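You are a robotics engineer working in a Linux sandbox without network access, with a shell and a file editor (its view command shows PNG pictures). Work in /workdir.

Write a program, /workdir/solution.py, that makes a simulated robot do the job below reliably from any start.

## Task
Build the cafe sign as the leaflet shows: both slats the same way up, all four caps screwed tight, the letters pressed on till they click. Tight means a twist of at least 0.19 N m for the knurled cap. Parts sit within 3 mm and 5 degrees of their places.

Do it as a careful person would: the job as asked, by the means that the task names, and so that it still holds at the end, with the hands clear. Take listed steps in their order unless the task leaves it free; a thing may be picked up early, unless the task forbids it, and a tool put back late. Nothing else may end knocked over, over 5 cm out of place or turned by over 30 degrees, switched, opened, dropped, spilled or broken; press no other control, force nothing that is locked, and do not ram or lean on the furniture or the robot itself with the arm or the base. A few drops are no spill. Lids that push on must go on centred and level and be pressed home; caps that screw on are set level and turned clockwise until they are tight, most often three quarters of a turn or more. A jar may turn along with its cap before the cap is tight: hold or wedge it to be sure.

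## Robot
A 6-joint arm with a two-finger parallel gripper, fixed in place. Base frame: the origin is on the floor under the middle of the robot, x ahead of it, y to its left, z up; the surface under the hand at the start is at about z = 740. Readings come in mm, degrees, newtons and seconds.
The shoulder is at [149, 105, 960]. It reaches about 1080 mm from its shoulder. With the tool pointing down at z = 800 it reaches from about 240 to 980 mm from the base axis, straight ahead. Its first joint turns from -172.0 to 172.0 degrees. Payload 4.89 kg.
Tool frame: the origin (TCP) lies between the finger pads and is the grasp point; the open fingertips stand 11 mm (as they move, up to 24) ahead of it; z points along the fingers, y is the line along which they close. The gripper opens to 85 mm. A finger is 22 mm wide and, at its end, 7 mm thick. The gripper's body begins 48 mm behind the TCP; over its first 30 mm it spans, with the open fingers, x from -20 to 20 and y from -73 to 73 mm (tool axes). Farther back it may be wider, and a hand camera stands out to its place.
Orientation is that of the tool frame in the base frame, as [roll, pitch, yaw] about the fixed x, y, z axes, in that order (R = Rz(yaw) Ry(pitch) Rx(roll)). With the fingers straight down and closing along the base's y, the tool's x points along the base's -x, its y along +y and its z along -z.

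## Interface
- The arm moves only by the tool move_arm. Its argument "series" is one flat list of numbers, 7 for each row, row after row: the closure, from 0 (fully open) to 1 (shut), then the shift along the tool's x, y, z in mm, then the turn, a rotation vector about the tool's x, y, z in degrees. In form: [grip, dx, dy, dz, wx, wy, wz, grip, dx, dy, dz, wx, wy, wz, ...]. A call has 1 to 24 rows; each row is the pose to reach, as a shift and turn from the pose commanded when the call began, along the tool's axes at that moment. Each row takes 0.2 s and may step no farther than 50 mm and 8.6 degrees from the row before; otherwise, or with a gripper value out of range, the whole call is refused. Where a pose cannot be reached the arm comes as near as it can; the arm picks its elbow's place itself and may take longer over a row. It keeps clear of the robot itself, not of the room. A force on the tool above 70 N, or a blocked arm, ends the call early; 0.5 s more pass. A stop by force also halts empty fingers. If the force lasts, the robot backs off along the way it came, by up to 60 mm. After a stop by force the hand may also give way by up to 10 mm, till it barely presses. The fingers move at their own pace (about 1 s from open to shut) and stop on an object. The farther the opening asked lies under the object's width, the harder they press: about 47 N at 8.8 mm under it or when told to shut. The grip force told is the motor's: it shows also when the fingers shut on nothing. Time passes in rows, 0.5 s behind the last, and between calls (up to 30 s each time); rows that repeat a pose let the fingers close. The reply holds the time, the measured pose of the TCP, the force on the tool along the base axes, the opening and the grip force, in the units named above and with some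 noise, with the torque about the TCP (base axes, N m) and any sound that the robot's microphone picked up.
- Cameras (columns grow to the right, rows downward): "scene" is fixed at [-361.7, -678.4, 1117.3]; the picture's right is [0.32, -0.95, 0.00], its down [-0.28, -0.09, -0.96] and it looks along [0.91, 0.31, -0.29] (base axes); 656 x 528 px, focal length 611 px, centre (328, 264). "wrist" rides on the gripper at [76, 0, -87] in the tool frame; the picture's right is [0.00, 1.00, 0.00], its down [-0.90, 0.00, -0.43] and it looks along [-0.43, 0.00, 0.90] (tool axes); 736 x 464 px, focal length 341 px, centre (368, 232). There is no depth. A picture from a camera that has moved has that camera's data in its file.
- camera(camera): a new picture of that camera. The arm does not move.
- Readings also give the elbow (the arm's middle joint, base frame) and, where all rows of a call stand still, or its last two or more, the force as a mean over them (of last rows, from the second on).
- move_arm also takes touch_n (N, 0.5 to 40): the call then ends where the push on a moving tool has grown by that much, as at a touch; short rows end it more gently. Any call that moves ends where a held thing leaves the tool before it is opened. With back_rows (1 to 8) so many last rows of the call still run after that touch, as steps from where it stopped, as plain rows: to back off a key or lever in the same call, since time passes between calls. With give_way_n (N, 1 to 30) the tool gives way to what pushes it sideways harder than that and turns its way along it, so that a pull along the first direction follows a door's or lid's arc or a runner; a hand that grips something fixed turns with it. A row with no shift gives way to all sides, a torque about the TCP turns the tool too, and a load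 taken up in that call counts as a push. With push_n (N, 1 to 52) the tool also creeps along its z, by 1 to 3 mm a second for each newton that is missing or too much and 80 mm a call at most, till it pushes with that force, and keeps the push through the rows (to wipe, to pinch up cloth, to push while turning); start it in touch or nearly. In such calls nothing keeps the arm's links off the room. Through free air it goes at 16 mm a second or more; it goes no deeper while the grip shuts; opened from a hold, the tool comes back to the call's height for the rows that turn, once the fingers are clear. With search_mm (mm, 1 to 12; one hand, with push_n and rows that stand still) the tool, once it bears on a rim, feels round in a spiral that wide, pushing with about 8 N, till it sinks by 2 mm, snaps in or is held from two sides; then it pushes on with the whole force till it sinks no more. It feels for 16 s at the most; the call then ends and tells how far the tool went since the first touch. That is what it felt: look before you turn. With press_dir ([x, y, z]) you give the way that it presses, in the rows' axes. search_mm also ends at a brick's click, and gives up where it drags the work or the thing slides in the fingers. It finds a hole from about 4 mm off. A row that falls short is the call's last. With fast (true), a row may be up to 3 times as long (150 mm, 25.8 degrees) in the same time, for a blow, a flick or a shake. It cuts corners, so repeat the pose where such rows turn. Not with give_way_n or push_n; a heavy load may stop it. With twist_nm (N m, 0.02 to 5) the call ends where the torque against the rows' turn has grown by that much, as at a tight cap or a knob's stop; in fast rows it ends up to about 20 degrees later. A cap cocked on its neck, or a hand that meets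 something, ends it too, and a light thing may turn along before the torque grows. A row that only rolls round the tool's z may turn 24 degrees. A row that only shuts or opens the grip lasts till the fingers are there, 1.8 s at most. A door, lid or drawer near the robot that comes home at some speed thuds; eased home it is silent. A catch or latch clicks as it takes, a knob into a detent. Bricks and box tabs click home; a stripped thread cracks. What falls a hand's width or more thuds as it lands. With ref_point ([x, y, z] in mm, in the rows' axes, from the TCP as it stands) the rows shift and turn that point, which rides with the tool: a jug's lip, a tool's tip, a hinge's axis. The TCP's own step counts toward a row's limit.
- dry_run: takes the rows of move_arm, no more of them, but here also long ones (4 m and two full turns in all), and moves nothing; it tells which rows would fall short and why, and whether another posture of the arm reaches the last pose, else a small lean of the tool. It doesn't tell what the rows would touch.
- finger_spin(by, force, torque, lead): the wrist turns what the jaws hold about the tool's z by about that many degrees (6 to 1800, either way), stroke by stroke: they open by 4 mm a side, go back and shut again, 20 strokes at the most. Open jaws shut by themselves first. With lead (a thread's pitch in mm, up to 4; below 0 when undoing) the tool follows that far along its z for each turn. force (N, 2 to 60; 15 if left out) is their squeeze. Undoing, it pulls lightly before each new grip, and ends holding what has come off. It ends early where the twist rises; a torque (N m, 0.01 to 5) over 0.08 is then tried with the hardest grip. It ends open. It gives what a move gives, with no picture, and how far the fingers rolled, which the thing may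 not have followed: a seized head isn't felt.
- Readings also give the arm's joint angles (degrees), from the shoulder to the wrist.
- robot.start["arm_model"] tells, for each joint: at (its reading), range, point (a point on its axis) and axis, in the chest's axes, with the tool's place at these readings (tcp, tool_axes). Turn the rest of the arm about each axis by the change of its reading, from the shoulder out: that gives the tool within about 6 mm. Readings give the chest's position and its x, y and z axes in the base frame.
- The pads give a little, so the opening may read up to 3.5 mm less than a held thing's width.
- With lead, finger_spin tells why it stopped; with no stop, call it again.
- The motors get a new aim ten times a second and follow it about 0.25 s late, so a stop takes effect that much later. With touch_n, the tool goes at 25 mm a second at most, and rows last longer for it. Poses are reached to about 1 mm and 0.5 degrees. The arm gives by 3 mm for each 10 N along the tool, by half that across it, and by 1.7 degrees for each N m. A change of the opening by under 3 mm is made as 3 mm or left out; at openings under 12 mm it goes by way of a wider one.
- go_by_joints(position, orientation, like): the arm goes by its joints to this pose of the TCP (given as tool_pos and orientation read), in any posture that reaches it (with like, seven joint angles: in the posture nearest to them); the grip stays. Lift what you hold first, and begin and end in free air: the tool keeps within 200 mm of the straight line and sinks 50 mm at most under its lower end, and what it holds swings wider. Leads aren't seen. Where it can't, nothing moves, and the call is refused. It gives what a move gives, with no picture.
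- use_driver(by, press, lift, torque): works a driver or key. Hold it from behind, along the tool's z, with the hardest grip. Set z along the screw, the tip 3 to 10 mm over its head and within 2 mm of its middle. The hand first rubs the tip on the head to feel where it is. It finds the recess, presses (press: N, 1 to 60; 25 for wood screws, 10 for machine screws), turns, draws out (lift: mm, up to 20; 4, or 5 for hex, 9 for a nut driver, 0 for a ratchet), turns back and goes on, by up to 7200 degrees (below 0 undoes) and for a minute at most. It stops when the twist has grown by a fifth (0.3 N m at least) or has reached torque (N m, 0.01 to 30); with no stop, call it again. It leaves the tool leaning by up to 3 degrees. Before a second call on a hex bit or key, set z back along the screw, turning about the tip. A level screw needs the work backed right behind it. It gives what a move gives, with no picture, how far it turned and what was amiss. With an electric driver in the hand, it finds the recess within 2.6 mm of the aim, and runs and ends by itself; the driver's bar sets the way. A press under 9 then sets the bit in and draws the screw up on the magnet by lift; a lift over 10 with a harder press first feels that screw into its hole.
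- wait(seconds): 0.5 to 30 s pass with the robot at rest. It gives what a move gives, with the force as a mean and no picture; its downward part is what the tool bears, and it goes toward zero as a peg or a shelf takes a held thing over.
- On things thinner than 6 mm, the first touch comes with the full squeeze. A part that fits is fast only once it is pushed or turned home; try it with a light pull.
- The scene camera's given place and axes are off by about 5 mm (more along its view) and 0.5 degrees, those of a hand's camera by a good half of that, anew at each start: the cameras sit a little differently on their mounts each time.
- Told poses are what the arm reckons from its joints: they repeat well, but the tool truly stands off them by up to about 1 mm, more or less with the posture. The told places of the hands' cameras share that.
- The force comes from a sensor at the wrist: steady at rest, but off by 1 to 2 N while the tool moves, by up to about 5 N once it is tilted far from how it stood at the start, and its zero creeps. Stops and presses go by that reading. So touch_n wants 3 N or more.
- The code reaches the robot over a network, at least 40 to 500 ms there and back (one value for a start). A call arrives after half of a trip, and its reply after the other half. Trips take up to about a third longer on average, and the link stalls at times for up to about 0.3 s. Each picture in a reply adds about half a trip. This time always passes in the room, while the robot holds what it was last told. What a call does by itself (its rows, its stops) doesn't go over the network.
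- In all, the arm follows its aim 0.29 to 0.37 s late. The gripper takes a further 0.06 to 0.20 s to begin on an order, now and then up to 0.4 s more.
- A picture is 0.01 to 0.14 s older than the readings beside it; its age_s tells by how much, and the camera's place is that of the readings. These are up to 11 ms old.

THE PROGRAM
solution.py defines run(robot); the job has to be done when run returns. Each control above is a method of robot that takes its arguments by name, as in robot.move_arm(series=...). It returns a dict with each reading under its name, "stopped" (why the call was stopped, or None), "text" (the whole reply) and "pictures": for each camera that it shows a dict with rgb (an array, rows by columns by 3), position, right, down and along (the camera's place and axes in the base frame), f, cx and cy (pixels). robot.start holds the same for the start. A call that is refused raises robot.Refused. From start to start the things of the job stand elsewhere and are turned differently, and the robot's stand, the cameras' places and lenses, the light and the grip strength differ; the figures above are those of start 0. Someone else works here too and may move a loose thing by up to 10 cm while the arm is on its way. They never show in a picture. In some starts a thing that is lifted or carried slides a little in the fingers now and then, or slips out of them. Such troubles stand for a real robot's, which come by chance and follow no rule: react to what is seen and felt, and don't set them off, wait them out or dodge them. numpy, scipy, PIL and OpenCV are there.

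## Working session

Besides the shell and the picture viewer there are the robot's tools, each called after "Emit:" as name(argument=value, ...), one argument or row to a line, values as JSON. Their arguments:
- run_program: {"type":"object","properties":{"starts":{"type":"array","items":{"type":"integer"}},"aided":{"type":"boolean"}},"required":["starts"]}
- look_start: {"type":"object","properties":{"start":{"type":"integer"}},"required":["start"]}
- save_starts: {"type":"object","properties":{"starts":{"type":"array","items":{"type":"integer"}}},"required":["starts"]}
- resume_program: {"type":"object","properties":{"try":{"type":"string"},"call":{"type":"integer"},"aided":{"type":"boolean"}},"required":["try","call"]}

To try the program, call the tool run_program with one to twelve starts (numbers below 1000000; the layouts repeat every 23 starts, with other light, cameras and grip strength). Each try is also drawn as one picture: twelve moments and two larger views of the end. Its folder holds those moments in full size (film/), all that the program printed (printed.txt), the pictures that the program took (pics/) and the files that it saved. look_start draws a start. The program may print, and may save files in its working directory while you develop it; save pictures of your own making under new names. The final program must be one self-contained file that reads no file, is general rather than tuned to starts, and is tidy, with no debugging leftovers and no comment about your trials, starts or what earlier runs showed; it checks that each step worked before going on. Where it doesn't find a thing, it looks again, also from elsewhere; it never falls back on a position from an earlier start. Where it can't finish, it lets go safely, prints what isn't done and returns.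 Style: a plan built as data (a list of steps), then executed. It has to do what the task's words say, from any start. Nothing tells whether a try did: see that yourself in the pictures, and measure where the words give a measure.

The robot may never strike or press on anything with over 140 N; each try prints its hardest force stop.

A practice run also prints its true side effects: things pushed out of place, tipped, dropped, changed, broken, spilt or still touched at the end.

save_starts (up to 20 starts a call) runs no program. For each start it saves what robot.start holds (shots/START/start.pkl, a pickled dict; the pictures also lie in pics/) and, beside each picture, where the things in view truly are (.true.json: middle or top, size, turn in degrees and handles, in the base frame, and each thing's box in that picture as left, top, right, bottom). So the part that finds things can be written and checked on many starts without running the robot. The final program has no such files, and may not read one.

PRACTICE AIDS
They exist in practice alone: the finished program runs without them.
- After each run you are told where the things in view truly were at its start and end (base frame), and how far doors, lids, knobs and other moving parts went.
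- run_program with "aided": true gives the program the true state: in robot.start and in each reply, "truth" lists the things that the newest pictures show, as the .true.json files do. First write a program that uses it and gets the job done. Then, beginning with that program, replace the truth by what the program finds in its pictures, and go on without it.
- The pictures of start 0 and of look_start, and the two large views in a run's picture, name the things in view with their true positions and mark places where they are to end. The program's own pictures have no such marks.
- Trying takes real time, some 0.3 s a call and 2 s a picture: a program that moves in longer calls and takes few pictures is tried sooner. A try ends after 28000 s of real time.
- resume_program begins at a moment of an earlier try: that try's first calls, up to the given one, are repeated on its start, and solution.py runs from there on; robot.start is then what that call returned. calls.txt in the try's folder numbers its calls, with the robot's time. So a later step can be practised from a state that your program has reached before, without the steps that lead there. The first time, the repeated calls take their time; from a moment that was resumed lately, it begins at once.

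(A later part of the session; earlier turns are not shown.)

```bash
cd /workdir && wc -l src/* && cat src/d_build.py
```

```text
  488 src/a_core.py
  302 src/a_see.py
  155 src/b_arm.py
  323 src/c_bench.py
  654 src/d_build.py
 1922 total


# ---------------------------------------------------------------- handling the parts

PLAY, SQUEEZE = 10.0, 12.0
STROKE, THREAD_TURN = 324.0, 1200.0
CAP_TORQUE = 0.28  # N m
HEAVIEST_PART = 4.0  # N


@dataclass
class Grasp:
    """The hand's pose in the frame of a part, the part's width there, and its side that is to end up on top.

    In a flush grasp the fingertips come down on whatever the part lies on.
    A direct grasp lets the part go on to its seat; after any other it is set down and taken anew.
    """
    hand: np.ndarray
    width: float
    up: np.ndarray
    cost: float
    flush: bool
    direct: bool = False

    @property
    def opening(self):
        """The opening to come in with. It is narrow for the slats, which lie close together."""
        return self.width + (PLAY if self.width < 50 else PLAY / 2)


def slat_pinches(slat):
    """Pinches across a slat, square to it; and upright ones, if one of its long edges is propped up."""
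    roll = np.degrees(np.arctan2(-slat.pose[2, 1], slat.pose[2, 2]))
    for angle, floor in [(0, -11), (0, -5), (0, 1)] + [(roll, 1)] * int(abs(roll) > 8):
        _, width, height = np.ptp(apply(turn(x=-angle), slat.shape.corners), axis=0)
        across = shift(z=slat.shape.height / 2) @ turn(x=angle) @ shift(z=(slat.shape.height - height) / 2)
        for x, yaw in grid([*spread(40, 20), -80, 80, -120, 120], [0, 180]):
            yield across @ flat(x, 0, 0, yaw), width, floor, 3 * abs(x) + 40 * (floor + 11)


def pinches(part):
    """Where a part can be pinched: a frame closing along its y, the width, how low the tips may go, a cost."""
    shape, middle = part.shape, part.shape.height / 2
    if not shape.small:
        return slat_pinches(part)
    if shape.round:
        across = [(flat(0, 0, middle, yaw), 2 * shape.radius, 3, 0) for yaw in range(0, 360, 10)]
    else:
        across = [(flat(-7 if shape is LETTERS["F"] else 0, 0, middle, yaw), 40, 3, 0) for yaw in (0, 180)]
        across += [(flat(0, y, middle, yaw), 32, 3, 150)
                   for y, yaw in grid([12] if shape is LETTERS["F"] else [12, -12], [90, -90])]
    solid = 0 if shape.round or shape is LETTERS["A"] else -7
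    return across + [(shift(solid, 0, middle) @ turn(x=side), shape.height, 3, 200) for side in (90, -90)]


def turns_left(shape, up):
    """How many quarter turns a part with this side on top is from upright. An F stands on its stem's side only."""
    if up[2] > 0.5:
        return 0
    if up[2] < -0.5 and shape.small:
        return 2
    return 1 if shape.small and (shape is not LETTERS["F"] or up[0] > 0.5) else np.inf


def grasps(part):
    """The ways to take a part so that the hand stays above ground both here and where it is set down.

    A standing round part may be taken off the middle of the pads, which keeps them clear of a close neighbour.
    """
    shape, top = part.shape, part.pose[2, :3]
    for pinch, width, floor, cost in pinches(part):
        ups = [up for up in (*pinch[:3, [0, 2]].T, *-pinch[:3, [0, 2]].T) if turns_left(shape, up) < 3]
        reach, points = tip_reach(width), hand_points(width)
        for angle in np.arange(0, 360, 7.5):
            aimed = pinch @ turn(y=angle) @ shift(z=max(8, shape.height / 2 - floor) - reach)
            for up in ups if aimed[:3, 2] @ top < -0.49 else ():
                hand, leans = aimed, np.degrees(np.arccos(np.clip(-np.array([top, up]) @ aimed[:3, 2], -1, 1)))
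                for way in (top, up) if shape.small else (up,):
                    lack = (shape.corners @ way).min() + floor - (apply(hand, points) @ way).min()
                    hand = shift(*way * max(0, lack)) @ hand
                x, y, z = apply(inv(hand), pinch[:3, 3])
                if leans[1] < 61 and abs(x) < 10 and abs(y) < 2 and z < reach + 6:
                    effort = 4 * leans.sum() + 10 * max(0, z - reach) + 1000 * turns_left(shape, up)
                    for aside in (0, -4, 4) if shape.round and part.standing and leans.max() < 1 else (0,):
                        yield Grasp(hand @ shift(aside), width, up, cost + effort + 20 * abs(aside), abs(floor) < 2)


class Builder(Bench):
    """The actions that the plan is made of. Each raises Setback unless it has seen or felt its result."""

    def __init__(self, robot):
        super().__init__(robot)
        self.seat = self.grasp = self.taken_from = None
        self.misses = []

    def strain(self, hand, opening, part=None):
        """How awkward it is to bring the open hand down to this pose; infinite if it can't be done."""
        poses = hand, shift(z=90) @ hand
        if not all(self.arm.reaches(pose, spare=0) for pose in poses):
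            return np.inf
        room = self.clearances(hand, opening, part)
        if room.min() < 0.5:
            return np.inf
        misses = [miss for miss in self.misses if norm((hand - miss)[:3, 3]) < 12]
        repeats = sum(abs(hand[:3, 1] @ miss[:3, 1]) > 0.9 for miss in misses)
        crowding = (3 + 6 * len(misses)) * (np.maximum(10 - room, 0) ** 2).sum()
        at_limit = not all(map(self.arm.reaches, poses))
        return abs(self.arm.posture(hand)[1]) / 2 + crowding + 400 * repeats + 5000 * at_limit

    def plan_grasp(self, part, seat):
        """The best grasp of a part that is meant for this seat, or None."""
        arm, chosen = self.arm, None
        for grasp in sorted(grasps(part), key=lambda grasp: grasp.cost):
            if chosen and grasp.cost > chosen.cost:
                break
            there, shape = seat.on(self.board) @ grasp.hand, part.shape
            if shape.small:
                grasp.direct = part.standing and lean_of(there) < 1 and (shape.round or arm.reaches(there))
            else:
                grasp.direct = grasp.up[2] > 0.999 and abs(grasp.hand[0, 3]) < 60 and arm.reaches(there)
            grasp.cost += self.strain(part.pose @ grasp.hand, grasp.opening, part)
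            grasp.cost += abs(arm.posture(there)[1]) / 4 * (not shape.round) if grasp.direct else 600
            if grasp.cost < (chosen.cost if chosen else np.inf):
                chosen = grasp
        return chosen

    def look_closely(self, guess, grasp):
        """What lies where a part is thought to be, seen from just above its grasp; or None."""
        self.arm.opening, hand = grasp.opening, guess.pose @ grasp.hand
        backed = [hand @ shift(x, 0, -80) for x in (-30, 0)]
        view = self.look(next(filter(self.arm.reaches, backed), backed[-1]))
        slats = [thing for thing in self.loose if not thing.shape.small]
        self.loose.remove(guess)
        self.note_small(view)
        for slat in () if guess.shape.small else slats:
            self.note_slat([view], slat.shape, slat.pose)
        there = [thing for thing in self.loose if norm(thing.place - guess.place) < 12]
        log(' approach', guess.shape.name, guess.place, lean_of(hand), [(t.shape.name, t.place - guess.place, t.support) for t in there]); draw(view, there, 'approach')  #DBG
        return there[-1] if there else None

    def drag_clear(self, part):
        """Lays the fingertips on a small part and draws it toward free room. Gives it as it lies then, or None."""
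        arm, opening = self.arm, 14
        top = part.corners[:, 2].max()
        hands = [flat(*part.middle[:2], top - 3 + tip_reach(opening), yaw) @ HAND_DOWN for yaw in range(0, 360, 15)]
        hand = min(hands, key=lambda hand: self.strain(hand, opening, part))
        ways = np.array([way for way in at_height(circle(35, count=24), 0) if all(
            self.strain(shift(*share * way) @ hand, opening, part) < np.inf for share in (0, 0.3, 0.6, 1))])
        if not len(ways):
            return None
        room = sum(np.min([thing.distance(part.middle + share * ways) for thing in self.covers()], 0).clip(max=50)
                   for share in (0.3, 0.6, 1))
        way = ways[np.argmax(room - norm(part.middle + ways - arm.shoulder, axis=1) / 5)]
        arm.opening = opening
        self.travel(shift(z=15) @ hand)
        if not arm.slide(-30 * UP, 2, touch_n=4):
            arm.slide(way, 5, push_n=5, touch_n=6)
        log(' drag', part.middle, way, arm.pose[:3, 3], arm.reply['force'])  #DBG
        place = np.r_[arm.pose[:2, 3], part.middle[2]]
        self.view_board()
        return self.examine(part.shape, place)

    def choose(self, seat, examined):
        """The likeliest of the things that may be this seat's part, a fallen one first, and its grasp if it has one."""
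        guesses = [thing for thing in self.loose if thing.shape is seat.shape] or [
            thing for thing in self.loose if thing.shape.tone is seat.shape.tone is ORANGE and thing.blur > 0.8]

        def rank(guess, grasp):
            return not grasp, guess is not examined, guess.standing, (grasp.cost if grasp else 0) - 300 * guess.support

        choices = [(guess, self.plan_grasp(guess, seat)) for guess in guesses]
        return min(choices, key=lambda choice: rank(*choice), default=(None, None))

    def approach(self, seat):
        """Finds a part for the seat and makes sure of it from close by. Gives it with its grasp."""
        shape, views, hunted, examined = seat.shape, None, False, None
        for _ in range(16):
            guess, grasp = self.choose(seat, examined)
            if not guess and not views:
                views = self.survey()
            elif not guess:
                if hunted or not shape.small:
                    break
                hunted, examined = True, self.hunt(shape, views, self.board[:3, 3], np.inf)
            elif shape.small and guess is not examined and (shape in self.tumbled or not grasp):
                self.loose.remove(guess)
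                examined = self.examine(shape, guess.middle) or self.look_round(shape, guess.place)
            elif shape.small and not grasp:
                self.loose.remove(guess)
                examined = self.drag_clear(guess)
            elif not grasp:
                self.make_room(guess)
            elif guess is examined:
                return guess, grasp
            elif not (part := self.look_closely(guess, grasp)):
                self.look_round(shape, guess.place)
                self.tumbled.add(shape)
            elif part.shape is shape and (grasp := self.plan_grasp(part, seat)):
                return part, grasp
        raise Setback(f"no {shape.name} was found where the hand can take it")

    def grips(self, width):
        return -4 < self.arm.width - width < 2.5 and self.arm.reply["grasp_force"] > 5

    def pick_up(self, part, grasp):
        arm, hand = self.arm, part.pose @ grasp.hand
        above = shift(z=part.corners[:, 2].max() + 6 - apply(hand, hand_points(grasp.width))[:, 2].min()) @ hand
        arm.opening = grasp.opening
        self.travel(above)
        arm.settle(above, 0.7, 0.7)
        self.misses.append(hand)
        tare = arm.rest()
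        touched = not arm.slide(hand[:3, 3] - arm.pose[:3, 3], 4, touch_n=6)
        if touched and arm.pose[2, 3] > hand[2, 3] + 3:
            raise Setback(f"the fingers met something beside the {part.shape.name}")
        if grasp.flush and not touched:
            arm.slide(-6 * UP, 1.5, rest=1, touch_n=4)
        arm.set_opening(grasp.width - SQUEEZE)
        view, seen = self.look(), Thing(part.shape, arm.pose @ inv(grasp.hand))
        if grasp.direct:
            seen = fit([view], part.shape, part.pose, reaches=WIDE)
        log(' gripped', lean_of(hand), arm.width, arm.reply['grasp_force'], twist_of(inv(part.pose) @ seen.pose)[[0, 1, 5]], seen.support, arm.posture(arm.pose)); draw(view, [seen], 'grip')  #DBG
        if not self.grips(grasp.width) or seen.support < 0.35:
            raise Setback(f"the fingers did not get the {part.shape.name}")
        self.loose.remove(part)
        self.held = Thing(part.shape, inv(arm.pose) @ seen.pose, seen.support)
        self.grasp, self.taken_from = grasp, seen.pose
        self.lift_free(tare)
        self.misses.pop()

    def lift_free(self, tare):
        """Lifts the gripped part a little, and leaves it if something heavier hangs on it."""
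        arm, start = self.arm, self.arm.pose[2, 3]
        arm.slide(12 * UP, 4, touch_n=15)
        weight = arm.rest() - tare
        log(' weight', self.held.shape.name, weight, arm.reply['wrist_torque'])  #DBG
        if not self.grips(self.grasp.width):
            raise Setback(f"the {self.held.shape.name} has slipped out of the fingers")
        if weight > HEAVIEST_PART:
            arm.slide((start - arm.pose[2, 3]) * UP, 2)
            self.let_go()
            raise Setback("the gripped part does not come free")

    def let_go(self):
        self.held = None
        self.arm.set_opening(min(85, self.arm.width + PLAY + 1))

    def free_place(self, seat):
        """A pose on the table for the held part, clear of all else, from which it is easy to take it again."""
        arm, shape = self.arm, self.held.shape
        stance = upturn(self.grasp.up) @ shift(z=-shape.height / 2)
        stance = shift(z=-apply(stance, shape.corners)[:, 2].min()) @ stance
        spots, turns = self.table_spots(430, 830), max(1, turns_left(shape, self.grasp.up))
        room = np.min([thing.distance(spots) for thing in self.obstacles()], 0)
        for spot in spots[np.argsort(norm(spots - arm.pose[:3, 3], axis=1) - 20 * np.minimum(room, 70))[:120:4]]:
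            choices = []
            for yaw in range(0, 360, 30):
                part = Thing(shape, flat(*spot, yaw) @ stance)
                strain = self.strain(part.pose @ self.grasp.hand, self.grasp.opening)
                if strain < 150 and (grasp := self.plan_grasp(part, seat)) and turns_left(shape, grasp.up) < turns:
                    choices.append((strain + grasp.cost, part.pose))
            if choices:
                return min(choices, key=lambda choice: choice[0])[1]
        return self.taken_from

    def rack_place(self):
        """Where the held slat lay at first, whichever way round takes the least turning."""
        home = self.homes[self.held.shape]
        places = [place for place in (home, home @ turn(z=180)) if self.arm.reaches(place @ inv(self.held.pose))]
        return max(places, key=lambda place: place[:3, 0] @ self.in_hand()[0].pose[:3, 0], default=self.taken_from)

    def set_down(self, seat):
        """Puts a small part on a free spot within easy reach, and a slat back on the rack."""
        arm, held = self.arm, self.held
        place = self.free_place(seat) if held.shape.small else self.rack_place()
        self.carry(shift(z=16) @ place @ inv(held.pose))
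        arm.slide(-19 * UP, 2, touch_n=4)
        log(' set down', twist_of(inv(place) @ arm.pose @ held.pose), place[:3, 3], lean_of(arm.pose))  #DBG
        self.let_go()
        self.loose.append(Thing(held.shape, place, 1.0, 1.0))

    def carry(self, hand):
        """Takes the held part to where the hand has this pose. A slat is turned well clear of the leaflet."""
< truncated lines 290-363 >
...nv(WHITE_SEAT.on(board)) @ slat.pose), slat.support)  #DBG
            board = slat.pose @ inv(WHITE_SEAT.on(np.eye(4))) if slat.support > 0.5 else board
        if shape is SPACER: st = fit([view], STUD, seat.on(board), (2, 2, 0, 0, 0, 0), self.in_hand()); log(' stud', (inv(arm.pose) @ st.pose)[:2, 3] - (inv(arm.pose) @ seat.on(board))[:2, 3], st.support)  #DBG
        hand = seat.on(board, seat.perch + 4) @ flat(*nudge) @ spin @ inv(self.held.pose)
        arm.settle(hand, 0.35, 0.7 if shape.small else 0.2)
        log(' lined', twist_of(inv(seat.on(board) @ spin) @ arm.pose @ self.held.pose), arm.posture(arm.pose))  #DBG

    def offset(self, seat):
        """How far the held part is from its seat, along the board's axes."""
        return (inv(seat.on(self.board)) @ self.arm.pose @ self.held.pose)[:3, 3]

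    def is_down(self, seat):
        return -5 < self.offset(seat)[2] < min(seat.rest + 3, (seat.rest + seat.perch) / 2)

    def lower(self, seat):
        """Lowers the held part till it bears. A slat may graze its studs, so it goes on for as long as it sinks."""
        while not self.is_down(seat):
            gap = self.offset(seat)[2]
            self.arm.slide((seat.rest - 2.5 - gap) * UP, 1.8, touch_n=4)
            if seat.shape.small or self.offset(seat)[2] > gap - 1:
                break

    def insert(self, seat):
        """Lowers the held part on to its seat, feeling for the studs or pins if it lands on them.

        A round part that stops well above or below the stud's tip has met something else.
        """
        arm = self.arm
        for nudge in ((0, 0, 0, 0), (0.8, 0, 0, 0), (-0.8, 0, 0, 0), (0, 0.6, 0, 0.3), (0, -0.6, 0, -0.3)):
            self.line_up(seat, nudge)
            self.lower(seat)
            for searched in (False, True):
                there = self.track_both(self.look())
                log(' gap', self.offset(seat)[2], self.offset(seat)[:2], there, arm.reply['force'], arm.reply['wrist_torque'])  #DBG
                astray = norm(self.offset(seat)[:2]) > 6 or not (there or any(nudge))
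                if astray and (seat.shape.small or not searched):
                    break
                if self.is_down(seat):
                    return
                if not searched:
                    arm.follow([arm.pose] * 2, push_n=6, search_mm=2.5)
            if seat.shape.round and not astray and abs(self.offset(seat)[2] - seat.perch) > 4:
                self.set_down(seat)
                self.clear_stud(seat)
                break
        raise Setback(f"the {seat.shape.name} does not go down on to its seat")

    def clear_stud(self, seat):
        """Looks whether a part of the seat's kind has fallen beside its stud, and puts that on the table."""
        self.view_board()
        if self.examine(seat.shape, seat.on(self.board)[:3, 3]):
            self.fetch(seat)
            self.set_down(seat)

    def push_till_click(self, forces):
        for force in forces:
            if "snap" not in self.arm.sounds:
                self.arm.follow([self.arm.pose] * 5, push_n=force)
                log(' push', force, self.arm.pose[:3, 3], self.arm.reply['force'])  #DBG
        self.arm.follow([self.arm.pose] * 3, push_n=2)
        return "snap" in self.arm.sounds

    def mount(self, seat):
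        """Brings a part to its seat and makes sure that it stays there."""
        if seat not in self.fitted:
            self.draw_board_near()
            self.fetch(seat)
            self.arm.sounds = ""
            self.insert(seat)
            if seat.shape.tone is ORANGE:
                self.push_till_click((18, 32))
            self.let_go()
            self.fitted.append(seat)
        if not self.sits(self.view_board(), seat, seat.rest * (seat.shape is CAP)):
            self.fitted.remove(seat)
            self.tumbled.add(seat.shape)
            self.look_round(seat.shape, seat.on(self.board)[:3, 3])
            raise Setback(f"the {seat.shape.name} is not seen in its place")

    def hand_over(self, hand):
        """Brings the open hand to a pose over a fitted part, with a last look at the board on the way."""
        relative = inv(self.board) @ hand
        if not self.track_board(self.look(shift(z=8) @ hand)):
            self.view_board()
            raise Setback("the board has been moved")
        self.arm.settle(self.board @ relative, 0.3, 0.6)

    def press_home(self, seat):
        """Presses on a letter with the fingertips, unless it has clicked already."""
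        arm = self.arm
        if "snap" in arm.sounds:
            return
        upright = [grasp for grasp in grasps(Thing(seat.shape, np.eye(4))) if grasp.cost < 1]
        hands = [seat.on(self.board, 22) @ grasp.hand for grasp in upright]
        arm.opening = 24
        self.hand_over(min(hands, key=lambda hand: abs(arm.posture(hand)[1])))
        arm.slide(-14 * UP, 2, touch_n=4)
        if not self.push_till_click((30, 42, 52, 52)):
            raise Setback(f"the {seat.shape.name} did not click")

    def screw_down(self):
        """Turns the cap between the fingers in long strokes of the wrist till it bears the full twist.

        Each stroke begins at the same height: fingertips that rub on the slat would pass for a tight cap.
        """
        arm, width, height = self.arm, 2 * CAP.radius, self.arm.pose[2, 3]
        for stroke in range(1, 10):
            arm.set_opening(width - 5)
            if not self.grips(width):
                raise Setback("the fingers did not get the cap")
            free = arm.roll(STROKE, twist_nm=0.2, push_n=4)
            log(' stroke', free, arm.pose[:3, 3], arm.posture(arm.pose)[1], arm.reply['force'], arm.reply['wrist_torque'], arm.width, arm.reply['grasp_force'])  #DBG
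            if not free or stroke * STROKE > THREAD_TURN:
                arm.note(self.robot.finger_spin(by=150, force=15, torque=CAP_TORQUE, lead=1.0))
                log(' twist', arm.pose[:3, 3], arm.reply.get('fingers rolled'), arm.reply.get('strokes'))  #DBG
                if "torque asked" in (arm.reply["stopped"] or ""):
                    return
            arm.set_opening(width + PLAY)
            arm.roll(arm.posture(arm.pose)[1] - STROKE / 2, rise=height - arm.pose[2, 3])
        raise Setback("the cap does not get tight")

    def tighten(self, seat):
        """Screws a cap tight, and feels whether it has come down on the slat."""
        arm, opening = self.arm, 2 * CAP.radius + PLAY
        hand = seat.on(self.board, 26 + tip_reach(opening)) @ HAND_DOWN
        arm.opening = opening
        self.hand_over(hand @ turn(z=arm.posture(hand)[1] - STROKE / 2))
        if not arm.slide(-18.5 * UP, 4, touch_n=6):
            self.clear_stud(seat)
            raise Setback("the fingers met something beside the cap")
        self.screw_down()
        slat = arm.feel_level(opening, 12)
        arm.slide((CAP.height + 7) * UP)
        gap = arm.feel_level(14, 12) - CAP.height - slat
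        log(' capgap', gap, slat)  #DBG
        if gap > 1.2 or not self.sits(self.view_board(), seat):
            raise Setback("the cap is not down on the slat")

    def out_of_reach(self, board):
        """By how much each stud lies too far off for an upright hand above it."""
        return np.array([12 - self.arm.posture(board @ shift(x, y, CRUISE) @ HAND_DOWN)[0] for x, y, _ in STUDS])

    def plan_pull(self, wedged):
        """The stud and the pull on it that bring the board near, or off a wedged part, and run it into nothing."""
        choices = []
        for stud in apply(self.board, STUDS[self.out_of_reach(self.board) < 75]):
            (bearing, distance), lever = self.arm.polar(stud), stud - self.board[:3, 3]
            for aside, length in grid(spread(165 if wedged else 60, 15), [15, 30]):
                pull = turn(z=bearing + aside)[:3, 0] * -length
                spin = np.degrees(np.cross(lever, pull)[2] / (lever @ lever + 150 ** 2))
                board = flat(*stud + pull, spin) @ shift(*-stud) @ self.board
                before, after = (apply(pose, BOARD.rim.points + 17 * UP) for pose in (self.board, board))
                cost = norm(np.maximum(self.out_of_reach(board) + 6, 0)) + 0.1 * length + 0.02 * distance
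                if wedged:
                    cost += Thing(BOARD, self.board).distance(wedged.place) - Thing(BOARD, board).distance(wedged.place)
                for thing in self.loose + self.racks + self.leaflet:
                    margin = min(20 if thing.shape.small else 15, thing.distance(before).min() - 1)
                    cost += (thing.distance(after).min() < margin) * (10 if thing.shape.small else 100)
                choices.append((cost, stud, pull))
        if not choices:
            raise Setback("the board is out of reach")
        return min(choices, key=lambda choice: choice[0])[1:]

    def pull_board(self, wedged=None):
        arm, (stud, pull) = self.arm, self.plan_pull(wedged)
        tips = flat(*stud[:2], 46 if self.fitted else 34, arm.polar(stud)[0])
        hands = [tips @ turn(y=-lean) @ HAND_DOWN @ shift(z=-tip_reach(0)) for lean in (0, 12, 24)]
        hand = next((hand for hand in hands if arm.reaches(shift(z=45) @ hand)), hands[-1])
        log(' pull', self.out_of_reach(self.board), stud, pull, tilt_of(hand))  #DBG
        arm.opening = 2 * CAP.radius + PLAY
        self.travel(shift(z=24) @ hand)
        arm.settle(shift(z=24) @ hand, 0.7, 1.0)
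        if arm.slide(-24 * UP, 4, touch_n=6):
            arm.set_opening(0)
            arm.slide(pull, 5, rest=1, touch_n=30)
            self.let_go()
        self.note_small(self.view_board())

    def make_room(self, slat):
        """Draws the board off a slat that lies on the table too close to it for a finger to get in."""
        wedged = slat.place[2] < 5 and Thing(BOARD, self.board).distance(slat.place) < 60
        if wedged:
            self.pull_board(slat)
            self.look_round(slat.shape, slat.place)
        else:
            self.loose.remove(slat)

    def draw_board_near(self):
        """Draws the board in by its studs, no farther than an upright hand needs to reach them all."""
        for _ in range(12):
            if self.out_of_reach(self.board).max() <= 0:
                return
            self.pull_board()
        raise Setback("the board does not come within reach")

    def face_board(self):
        """Chooses the sign's top, the board being the same both ways: the slats need not be turned far."""
        self.view_board()
        ways = [turn(z=self.arm.polar(self.board[:3, 3])[0] - 90)] + [t.pose for t in self.loose if not t.shape.small]
        if sum(way[:3, 0] @ self.board[:3, 0] for way in ways) < 0:
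            self.board = self.board @ turn(z=180)

    def inspect(self):
        self.arm.opening = 85
        view = self.view_board()
        amiss = [seat.shape.name for seat in self.fitted
                 if seat.shape is not SPACER and not self.sits(view, seat)]
        if amiss:
            raise Setback(f"not seen in place: {', '.join(amiss)}")

    def recover(self, on_the_spot):
        """Empties the hand safely and lifts it clear. Looks for a part that has fallen out of it."""
        arm = self.arm
        arm.rest(1.0)
        fallen = self.held and not self.grips(self.grasp.width)
        if self.seat and self.seat not in self.fitted:
            self.tumbled.add(self.seat.shape)
        if fallen or not self.held:
            self.let_go()
        elif on_the_spot:
            arm.slide(-arm.pose[2, 3] * UP, 3, touch_n=4)
            self.let_go()
        else:
            self.set_down(self.seat)
        arm.slide(max(0.0, CRUISE - arm.pose[2, 3]) * UP)
        if fallen:
            self.look_for_fallen(self.seat, arm.pose[:3, 3])

    def look_for_fallen(self, seat, place):
        """Finds a part that the hand lost at this place. It may have dropped on to its very seat."""
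        if norm(place[:2] - seat.on(self.board)[:2, 3]) < 50 and self.view_part(self.view_board(), seat, seat.rest)[1]:
            self.fitted.append(seat)
        else:
            self.look_round(seat.shape, place)

    def withdraw(self):
        bearing, distance = self.arm.polar(self.arm.pose[:3, 3])
        self.travel(self.arm.above(self.arm.at_polar(bearing, min(distance, 550), 0), SURVEY_HEIGHT), height=LOOKOUT)


# ---------------------------------------------------------------- the plan

@dataclass
class Step:
    goal: str
    action: Callable
    arguments: tuple = ()


def make_plan():
    corners = {f"{row} {side}": (x, y) for row, y in (("upper", STUD_Y), ("lower", -STUD_Y))
               for side, x in (("left", -STUD_X), ("right", STUD_X))}
    plan = [Step("find the board and the parts", Builder.survey),
            Step("calibrate the wrist camera", Builder.calibrate_camera),
            Step("gauge the height of the table", Builder.gauge_table),
            Step("choose the top of the sign", Builder.face_board),
            Step("have all studs within reach", Builder.draw_board_near)]
    for corner, (x, y) in corners.items():
        plan.append(Step(f"put a spacer on the {corner} stud", Builder.mount, (Seat(SPACER, x, y, 18, 34),)))
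    plan += [Step("lay the white slat on the upper studs", Builder.mount, (WHITE_SEAT,)),
             Step("lay the teal slat on the lower studs", Builder.mount, (TEAL_SEAT,))]
    for corner, (x, y) in corners.items():
        seat = Seat(CAP, x, y, 43, 9, 3.4)
        plan += [Step(f"set a cap on the {corner} stud", Builder.mount, (seat,)),
                 Step(f"screw the {corner} cap tight", Builder.tighten, (seat,))]
    for name, x in LETTER_X.items():
        seat = Seat(LETTERS[name], x, STUD_Y, 43, 6, 1.2)
        plan += [Step(f"set the letter {name} on its pins", Builder.mount, (seat,)),
                 Step(f"press the letter {name} till it clicks", Builder.press_home, (seat,))]
    return plan + [Step("check the finished sign", Builder.inspect)]


def attempt(builder, action, *arguments):
    """Runs an action and tells whether it worked. A fit to too few sightings ends in a ValueError or a QhullError."""
    try:
        action(builder, *arguments)
        return True
    except (Setback, builder.robot.Refused, ValueError, QhullError) as trouble:
        print(f"Setback: {trouble}")
        return False


def carry_out(builder, step, tries=8):
    for _ in range(tries):
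        log('STEP', step.goal)  #DBG
        if attempt(builder, step.action, *step.arguments):
            return True
        any(attempt(builder, Builder.recover, on_the_spot) for on_the_spot in (False, True, True))
    return False


def run(robot):
    robot = Spy(robot)  #DBG
    builder, plan = Builder(robot), make_plan()
    while plan and carry_out(builder, plan[0]):
        plan.pop(0)
    attempt(builder, Builder.withdraw)
    print("Not done: " + "; ".join(step.goal for step in plan) if plan else "The sign is built.")
```

```bash
cd /workdir && sed -n 286,366p src/d_build.py
```

```text
            bearing, distance = arm.polar(self.board[:3, 3])
            place = arm.at_polar(bearing, min(distance, max(600, distance - 90)), CRUISE)
            stops = [shift(*place - pose[:3, 3]) @ pose for pose in (arm.pose, hand)] + stops
        self.travel(*stops)

    def fetch(self, seat):
        """Takes a part for the seat. One that can't go there as it lies is first put down better."""
        self.seat = seat
        for _ in range(7):
            if seat.shape in self.tumbled:
                self.view_board()
            part, grasp = self.approach(seat)
            self.pick_up(part, grasp)
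            if grasp.direct:
                return
            self.set_down(seat)
        raise Setback(f"the {seat.shape.name} can't be held the way that its seat needs")

    def track_held(self, view):
        """Corrects the held part's pose in the hand, since it may have slid."""
        arm, held, shape = self.arm, self.held, self.held.shape
        if not self.grips(self.grasp.width):
            raise Setback(f"the {shape.name} is no longer in the fingers")
        poses = [shift(z=-drop) @ arm.pose @ held.pose for drop in range(-2, 15, 2)]
        slack = (0.1, 0.1, 3, 0, 0, 1) if shape.small else (1, 1, 3, 1, 3, 1)
        sunk = best(fit([view], shape, pose, slack) for pose in poses)
        turned = best(fit([view], shape, pose, (0.1, 0.1, 3, 6, 6, 3), reaches=WIDE) for pose in poses)
        seen = turned if turned.support > sunk.support + 0.2 else sunk
        log(' held', twist_of(inv(arm.pose @ held.pose) @ sunk.pose), sunk.support, twist_of(inv(arm.pose @ held.pose) @ turned.pose), turned.support); draw(view, [seen], 'held')  #DBG
        if seen.support < 0.5 * held.support:
            raise Setback(f"the {shape.name} has turned in the fingers")
        held.pose = inv(arm.pose) @ seen.pose

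    def track_both(self, view):
        """Follows the held part and tells whether the board is still there. A slat hides most of the board."""
        self.track_held(view)
        if self.held.shape.small:
            return self.track_board(view)
        before = self.board
        there = self.track_board(view, (0, 3, 0, 0, 0, 1)) and norm(twist_of(inv(before) @ self.board)) < 3
        self.board = before
        return there

    def over_stud(self, seat):
        """A heading for the hand over a stud from which the camera sees both edges of that corner."""
        outward = np.degrees(np.arctan2(np.sign(seat.y), np.sign(seat.x)))
        hands = {aside: seat.on(self.board, 25) @ turn(z=outward + 180 + aside) @ HAND_DOWN for aside in spread(90, 45)}
        return hands[min(hands, key=lambda aside: abs(self.arm.posture(hands[aside])[1]) + 0.7 * abs(aside))]

    def line_up(self, seat, nudge):
        """Holds the part just above the tips of its studs or pins, as the camera sees both."""
        arm, shape, spin = self.arm, seat.shape, np.eye(4)
        for _ in range(3):
            if shape.round:
                spin = turn(z=yaw_of(inv(self.board) @ self.over_stud(seat) @ self.held.pose))
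            hover = seat.on(self.board, seat.perch + 14) @ spin @ inv(self.held.pose)
            if not arm.reaches(hover, 3):
                raise Setback(f"the seat of the {shape.name} is out of reach")
            self.carry(hover)
            view = self.look()
            if self.track_both(view):
                break
            if not shape.small:
                raise Setback("the board has been moved")
            self.view_board()
        else:
            raise Setback("the board keeps moving")
        board = self.board
        if shape.tone is ORANGE:
            covers = [thing for thing in self.on_board() if thing.shape.small] + self.in_hand()
            slat = fit([view], WHITE_SLAT, WHITE_SEAT.on(board), (3, 3, 0.3, 0, 0, 1), covers)
            log(' print', twist_of(inv(WHITE_SEAT.on(board)) @ slat.pose), slat.support)  #DBG
            board = slat.pose @ inv(WHITE_SEAT.on(np.eye(4))) if slat.support > 0.5 else board
        if shape is SPACER: st = fit([view], STUD, seat.on(board), (2, 2, 0, 0, 0, 0), self.in_hand()); log(' stud', (inv(arm.pose) @ st.pose)[:2, 3] - (inv(arm.pose) @ seat.on(board))[:2, 3], st.support)  #DBG
        hand = seat.on(board, seat.perch + 4) @ flat(*nudge) @ spin @ inv(self.held.pose)
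        arm.settle(hand, 0.35, 0.7 if shape.small else 0.2)
        log(' lined', twist_of(inv(seat.on(board) @ spin) @ arm.pose @ self.held.pose), arm.posture(arm.pose))  #DBG

    def offset(self, seat):
        """How far the held part is from its seat, along the board's axes."""
        return (inv(seat.on(self.board)) @ self.arm.pose @ self.held.pose)[:3, 3]
```

```bash
cd /workdir && cat src/c_bench.py
```

```text
# ---------------------------------------------------------------- what is on the bench

CRUISE, LOOKOUT, SURVEY_HEIGHT = 100.0, 160.0, 305.0
CAMERA_IN_TOOL = np.array([76.4, 0.0, -87.4])
STUDS = grid([-STUD_X, STUD_X], [-STUD_Y, STUD_Y], [BOARD.height])


@dataclass(frozen=True)
class Seat:
    """A part's place on the board.

    The part rests `perch` above it on the tips of its studs or pins, and `rest` above it once it
    is on them but not yet fastened.
    """
    shape: Prism
    x: float
    y: float
    z: float
    perch: float
    rest: float = 0.0

    def on(self, board, gap=0.0):
        return board @ shift(self.x, self.y, self.z + gap)


WHITE_SEAT, TEAL_SEAT = Seat(WHITE_SLAT, 0, STUD_Y, 38, 14), Seat(TEAL_SLAT, 0, -STUD_Y, 38, 14)


class Bench:
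    """Looks at the bench and keeps track of what lies where."""

    def __init__(self, robot):
        self.robot, self.arm = robot, Arm(robot)
        told = View(robot.start["pictures"]["wrist"]).told
        self.camera, self.gain = shift(*CAMERA_IN_TOOL @ self.arm.pose[:3, :3].T @ told[:3, :3]), 1.0
        self.board = self.table = self.held = None
        self.loose, self.fitted, self.leaflet, self.racks = [], [], [], []
        self.surveys, self.poor_spots, self.tumbled, self.homes = 0, [], set(), {}

    def travel(self, *stops, height=CRUISE):
        """Moves the hand over the stops to the last one, by a detour if the leaflet stands in the way."""
        arm, points = self.arm, hand_points(85)[::3]
        height = max(height, CRUISE + max(lean_of(pose) for pose in (arm.pose, *stops)) - 30)
        for inward in (0, 60, 120, 180, 240):
            via = [shift(*turn(z=arm.polar(pose[:3, 3])[0])[:3, 0] * -inward) @ pose for pose in (arm.pose, *stops)]
            rows = arm.path([*via, stops[-1]], height)
            room = [min((thing.distance(apply(row, points)).min() for thing in self.leaflet), default=99)
                    for row in (arm.pose, *rows)]
            if min(room) >= min(20, room[0] - 2, room[-1] - 2):
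                break
        if inward: log(' detour', inward, min(room), room[0], room[-1])  #DBG
        if not arm.follow(rows):
            raise Setback(arm.reply["stopped"]) if arm.reply["stopped"] else OutOfReach("the arm did not get there")

    def look(self, pose=None, height=CRUISE):
        """A picture from the wrist, taken at rest, here or with the hand at the given pose."""
        if pose is not None:
            self.travel(pose, height=height)
        self.arm.rest()
        picture = self.robot.camera(camera="wrist")["pictures"]["wrist"]
        keep(picture, self)  #DBG
        return View(picture, self.camera, self.gain, self.arm.pose, self.arm.width)

    def look_from(self, poses, height=CRUISE):
        """Pictures from those of the poses that the arm gets to."""
        views = []
        for pose in poses:
            with suppress(OutOfReach):
                views.append(self.look(pose, height))
        return views

    def in_hand(self):
        return [Thing(self.held.shape, self.arm.pose @ self.held.pose)] if self.held else []

    def on_board(self):
        return ([Thing(STUD, self.board @ shift(*stud)) for stud in STUDS]
                + [Thing(seat.shape, seat.on(self.board)) for seat in self.fitted])

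    def obstacles(self):
        return [Thing(BOARD, self.board), *self.on_board(), *self.loose, *self.leaflet, *self.racks]

    def covers(self):
        """The things that hide what is behind them, as far as they were seen clearly."""
        return [thing for thing in self.obstacles() if thing.shape is not RACK and (
            thing.support > 0.8 or not (thing.shape.small and thing.standing))] + self.in_hand()

    def clearances(self, hand, opening, part=None):
        """How near the hand comes, on its way down to this pose, to the table and to each thing but the part."""
        points = apply(hand, hand_points(opening))
        tips = points[points[:, 2] < points[:, 2].min() + 10]
        points = np.vstack([points, *(tips + z * UP for z in range(4, 30, 4))])
        others = [thing for thing in self.obstacles() if thing is not part and not (
            thing.shape is RACK and part and thing.distance(part.place) < part.shape.radius + 10)]
        return np.array([5 * points[:, 2].min(), *(thing.distance(points).min() for thing in others)])

    def circle_round(self, place):
        """Close views of a place from as many sides as the arm gets to."""
        arm, poses = self.arm, []
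        arm.opening = 85
        for heading in arm.polar(place)[0] + spread(135, 15):
            over = flat(*place[:2], CRUISE + place[2] / 2, heading)
            hands = (over @ shift(-back) @ turn(y=-lean) @ HAND_DOWN
                     for back, lean in ((45, 0), (100, 0), (155, 0), (100, 25), (155, 25)))
            poses += islice((hand for hand in hands if arm.reaches(hand) and self.clearances(hand, 85).min() > 20), 1)
        picks = np.unique(np.linspace(0, len(poses) - 1, 4).round().astype(int)) if poses else ()
        return self.look_from(poses[i] for i in picks)

    def table_spots(self, nearest, farthest):
        """Points that are surely on the table, since they lie among the things that were found on it."""
        points = lattice(self.board[:3, 3], 800, 20).reshape(-1, 3)
        distance = norm(points[:, :2] - self.arm.shoulder[:2], axis=1)
        return points[(self.table.find_simplex(points[:, :2]) >= 0) & (nearest < distance) & (distance < farthest)]

    def note(self, part, sure=False):
        """Notes a small part, in place of what older or poorer views showed there."""
        rivals = [old for old in self.loose if old.shape.small
                  and old.distance(part.middle) < (1 if sure and old.shape is not part.shape else 6)]
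        if sure or all(part.blur < max(old.blur, 1.0) and part.support > old.support - 0.15 for old in rivals):
            self.loose = [old for old in self.loose if old not in rivals] + [part]

    def note_small(self, view):
        for part in find_small(view, [thing for thing in self.covers() if not (thing.shape.small and thing.standing)]):
            self.note(part)

    def note_slats(self, views, centre, half):
        """Notes the slats that are still loose, on their rack or off it."""
        for seat in (TEAL_SEAT, WHITE_SEAT):
            for level in () if seat in self.fitted else (RACK.height, 0.0):
                pose = spot_large(views, seat.shape, centre, half, level, self.leaflet)
                if pose is not None and self.note_slat(views, seat.shape, pose):
                    break

    def note_slat(self, views, shape, pose):
        """Notes a slat if it lies about there. Its long edges fit anywhere along it, so several places are tried."""
        slack = TUMBLING if shape in self.tumbled else SLIDING
        slat = best(fit_large(views, shape, pose @ shift(x), slack) for x in spread(20, 5))
        log(' slat', shape.name, twist_of(slat.pose), slat.support)  #DBG
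        if slat.support > 0.55:
            slat.pose = shift(z=max(0, -slat.corners[:, 2].min())) @ slat.pose
            self.loose = [old for old in self.loose if old.shape is not shape] + [slat]
            if shape not in self.homes or shape not in self.tumbled:
                self.homes[shape] = slat.pose
        return slat.support > 0.55

    def examine(self, shape, place):
        """Looks from all sides for a small part that may lie any way up, and at what it may have knocked aside.

        Notes the part and gives it, or None.
        """
        views = self.circle_round(place)
        if not views:
            return None
        for thing in self.loose:
            if thing.shape.small and thing.standing and thing.distance(place) < 60:
                seen = fit(views, thing.shape, thing.pose, reaches=(12, *WIDE))
                thing.pose, thing.support = (seen if seen.support > 0.7 else thing).pose, seen.support
        part = find_fallen(views, shape, place, self.covers())
        log(' examine', shape.name, place, part and (part.middle, part.pose[2, :3], part.support)); [draw(v, [part], 'fallen', (), k - len(views) + 1) for k, v in enumerate(views) if part]  #DBG
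        if part is None:
            return None
        if shape is SPACER and part.pose[:3, 2] @ (self.arm.shoulder - part.middle) < 0:
            part.pose = part.pose @ shift(z=shape.height) @ turn(x=180)
        if tilt_of(part.pose) < 8 and part.place[2] < 2:
            part.pose = flat(*part.middle[:2], 0, yaw_of(part.pose))
            part = part if shape.round else reread_letter(views, part)
        self.note(part, sure=True)
        return part

    def hunt(self, shape, views, place, radius):
        """Searches for a lost small part: where its colour shows unexplained, then where it would not show.

        A part that was lost over the board is sought there first, since it may lie in the way of the next one.
        """
        covers = [thing for thing in self.covers() if not (thing.shape is BOARD and shape is SPACER)]
        blobs = [top for view in views for shapes, top in find_blobs(view, covers)
                 if shape in shapes and norm(top - view.eye) < 1.7 * view.eye[2]]
        blobs = [top for top in blobs if sum(25 < norm(top - other) < 90 for other in blobs) < 2]
        hidden = [place * [1, 1, 0], *apply(self.board, grid([-125, 0, 125], [-45, 45], [30]))]
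        if Thing(BOARD, self.board).distance(hidden[0]) < 5:
            blobs.append(hidden.pop(0))
        seen = []
        for spot in (spot for spots in (blobs, hidden) for spot in sorted(spots, key=lambda spot: norm(spot - place))):
            if norm((spot - place)[:2]) < radius and all(norm((spot - old)[:2]) > 35 for old in seen):
                seen.append(spot)
                if (part := self.examine(shape, spot)) and part.shape is shape:
                    return part
        return None

    def look_round(self, shape, place):
        """Notes what lies round a place from which a part has gone. Gives that part if a close search found it."""
        arm, (bearing, distance) = self.arm, self.arm.polar(place)
        arm.opening = 85
        view = self.look(arm.above(arm.at_polar(bearing, distance - 60, 0), SURVEY_HEIGHT))
        self.note_slats([view], place, 400)
        part = self.hunt(shape, [view], place, 250) if shape.small and shape in self.tumbled else None
        self.note_small(view)
        return part

    def survey(self):
        """Looks over the bench from two rings of places, which differ from one survey to the next. Gives the views."""
        arm, scene = self.arm, View(self.robot.start["pictures"]["scene"])
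        middle = arm.polar(scene.on_level(scene.centre, 0)[0] if self.board is None else self.board[:3, 3])[0]
        aside, ahead = [(0, 0), (14, 60), (-14, -60)][self.surveys % 3]
        way = 1 if arm.polar(arm.pose[:3, 3])[0] < middle else -1
        self.surveys, arm.opening = self.surveys + 1, 85
        places = [arm.at_polar(middle + aside + way * bearing, 450 + ahead, 0) for bearing in spread(45, 45)]
        views = self.look_from((arm.above(place, SURVEY_HEIGHT) for place in places), SURVEY_HEIGHT)
        if not views:
            raise OutOfReach("the arm does not get over the bench")
        if self.table is None:
            grounds = [np.median(view.rgb[view.free > 0], 0) for view in views]
            balance = TABLE_COLOUR / min(grounds, key=lambda colour: colour[2] / colour[0])
            self.gain *= balance
            for view in views:
                view.rgb *= balance
        centre = self.spot_board(views, arm.at_polar(middle, 650, 0), 750)
        middle = middle if centre is None else arm.polar(centre[:3, 3])[0]
        places = [arm.at_polar(middle + aside - way * bearing, 750 + ahead, 0) for bearing in spread(48, 24)]
        views += self.look_from(arm.above(place, SURVEY_HEIGHT) for place in places if wood_share(views, place) > 0.5)
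        board = self.spot_board(views, arm.at_polar(middle, 650, 0), 750)
        if board is None:
            raise Setback("the board is not to be seen")
        self.board, self.loose = board, []
        self.leaflet = find_leaflet(views, board[:3, 3]) or self.leaflet
        self.note_slats(views, board[:3, 3], 650)
        for view in views:
            self.note_small(view)
        if self.table is None:
            self.racks = racks_under([slat for slat in self.loose if slat.place[2] > 8])
            sure = [thing for thing in self.obstacles() if thing.support > 0.8 and thing.shape is not LEAFLET]
            self.table = Delaunay(np.vstack([thing.corners[:, :2] for thing in sure]))
        log('survey', len(views), twist_of(board), [(t.shape.name, *t.place[:2].round().tolist(), round(t.support, 2)) for t in self.loose])  #DBG
        return views

    def calibrate_camera(self):
        """Looks at one bare spot of the table from all sides."""
        spots = self.table_spots(430, 740)
        room = np.min([np.minimum(thing.distance(spots) * (4 if thing.shape.small else 1), 260)
                       for thing in self.obstacles() + self.poor_spots], 0)
        room[np.min([thing.distance(spots) for thing in self.leaflet], 0, initial=999) < 180] = 0
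        spot = spots[room.argmax()]
        self.poor_spots.append(Thing(CAP, shift(*spot)))
        frame = flat(*spot, self.arm.polar(spot)[0])
        self.travel(frame @ flat(0, 0, SURVEY_HEIGHT, 60) @ HAND_DOWN, height=0)
        views = [self.look(frame @ turn(*lean) @ flat(0, 0, distance, roll) @ HAND_DOWN) for *lean, roll, distance in (
            (0, 0, 135, 120), (25, 0, 60, 150), (0, 0, 0, 100), (0, -25, 0, 150),
            (0, 20, 0, 150), (-25, 0, -60, 150), (0, 0, -135, 120))]
        self.camera, level = calibrate(views, self.camera, spot, self.obstacles())
        self.arm.raise_table(level)
        bare = [rgb[seen] for rgb, seen in (view.colours(lattice(spot, 120, 5), self.obstacles()) for view in views)]
        self.gain *= TABLE_COLOUR / np.median(np.vstack(bare), 0)

    def gauge_table(self):
        """Refines the table's level by how large the board looks."""
        self.view_board(RISING)
        log(' gauge', self.board[2, 3])  #DBG
        self.arm.raise_table(self.board[2, 3])
        self.board[2, 3] = 0

    def spot_board(self, views, centre, half):
        """The board's pose, found anew by its colour or by that of the white slat on it; or None."""
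        seat = WHITE_SEAT if WHITE_SEAT in self.fitted else Seat(BOARD, 0, 0, 0, 0)
        pose = spot_large(views, seat.shape, centre, half, seat.z, self.leaflet + self.in_hand())
        if pose is None:
            return None
        slides = spread(45, 15) if seat is WHITE_SEAT else [0]
        pose = best(fit_large(views, seat.shape, pose @ shift(x), covers=self.in_hand()) for x in slides).pose
        if self.board is not None and pose[:3, 0] @ self.board[:3, 0] < 0:
            pose = pose @ turn(z=180)
        return pose @ inv(seat.on(np.eye(4)))

    def track_board(self, view, slack=SLIDING, least=0.5):
        """Corrects the board's pose, and tells whether it is still about where it was."""
        slats = [Thing(seat.shape, seat.on(np.eye(4))) for seat in self.fitted if not seat.shape.small]
        sign = Stack([Thing(BOARD, np.eye(4)), *slats])
        held = [Thing(thing.shape, thing.pose @ shift(y=y)) for thing in self.in_hand() for y in (-3, 3)]
        seen = fit([view], sign, self.board, slack, self.on_board() + held + self.loose, (7, 4, 3))
        log(' board', twist_of(inv(self.board) @ seen.pose)[[0, 1, 5]], seen.support); draw(view, [Thing(m.shape, seen.pose @ m.pose) for m in sign.members], 'board', self.on_board() + self.in_hand())  #DBG
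        if seen.support > least:
            self.board = seen.pose
        return seen.support > least

    def view_board(self, slack=SLIDING):
        """Looks across the whole board, after searching for it if it has been moved."""
        arm = self.arm
        for least in (0.8, 0.5):
            poses = [self.board @ turn(z=yaw) @ shift(x, 0, LOOKOUT) @ HAND_DOWN
                     for x in (0, -30, 30, -60, 60, -100, 100, -150, 150) for yaw in (90, -90)]
            poses = [pose for pose in poses if arm.reaches(pose) and abs(arm.posture(pose)[1]) < 115]
            if poses:
                view = self.look(min(poses[:2], key=lambda pose: norm(pose - self.board @ shift(z=LOOKOUT))
                                     + abs(arm.attitude(pose)[0] - arm.attitude(arm.pose)[0]) / 20))
                if self.track_board(view, slack, least):
                    return view
            view = self.look(arm.above(self.board[:3, 3], SURVEY_HEIGHT))
            board = self.spot_board([view], self.board[:3, 3], 400)
            if board is not None:
                self.board = board
            elif not self.held:
                self.survey()
        raise Setback("the board is not where it was")

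    def view_part(self, view, seat, gap):
        """The part at a seat as this view shows it, and whether it sits there as it should."""
        shape, pose = seat.shape, seat.on(self.board, gap)
        covers = [thing for thing in self.on_board() if norm(thing.place - seat.on(self.board)[:3, 3]) > 1]
        part = fit([view], shape, pose, (3, 3, 0, 0, 0, 3) if shape.small else (3, 3, 5, 1, 3, 3), covers, WIDE)
        off = twist_of(inv(pose) @ part.pose)
        log(' check', shape.name, off, part.support); draw(view, [part], 'check', covers)  #DBG
        return part, part.support > 0.58 and norm(off[:3]) < 2.8 and all(abs(off[3:]) < (4, 1.2, 4))

    def sits(self, view, seat, gap=0.0):
        """Whether the part sits at its seat. Where this view leaves a doubt, two closer ones decide."""
        if self.view_part(view, seat, gap)[1]:
            return True
        self.arm.opening = 85
        for roll in (45, -45):
            view = self.look(self.arm.above(seat.on(self.board)[:3, 3], CRUISE + 20) @ turn(z=roll))
            if self.track_board(view) and self.view_part(view, seat, gap)[1]:
                return True
        return False
```

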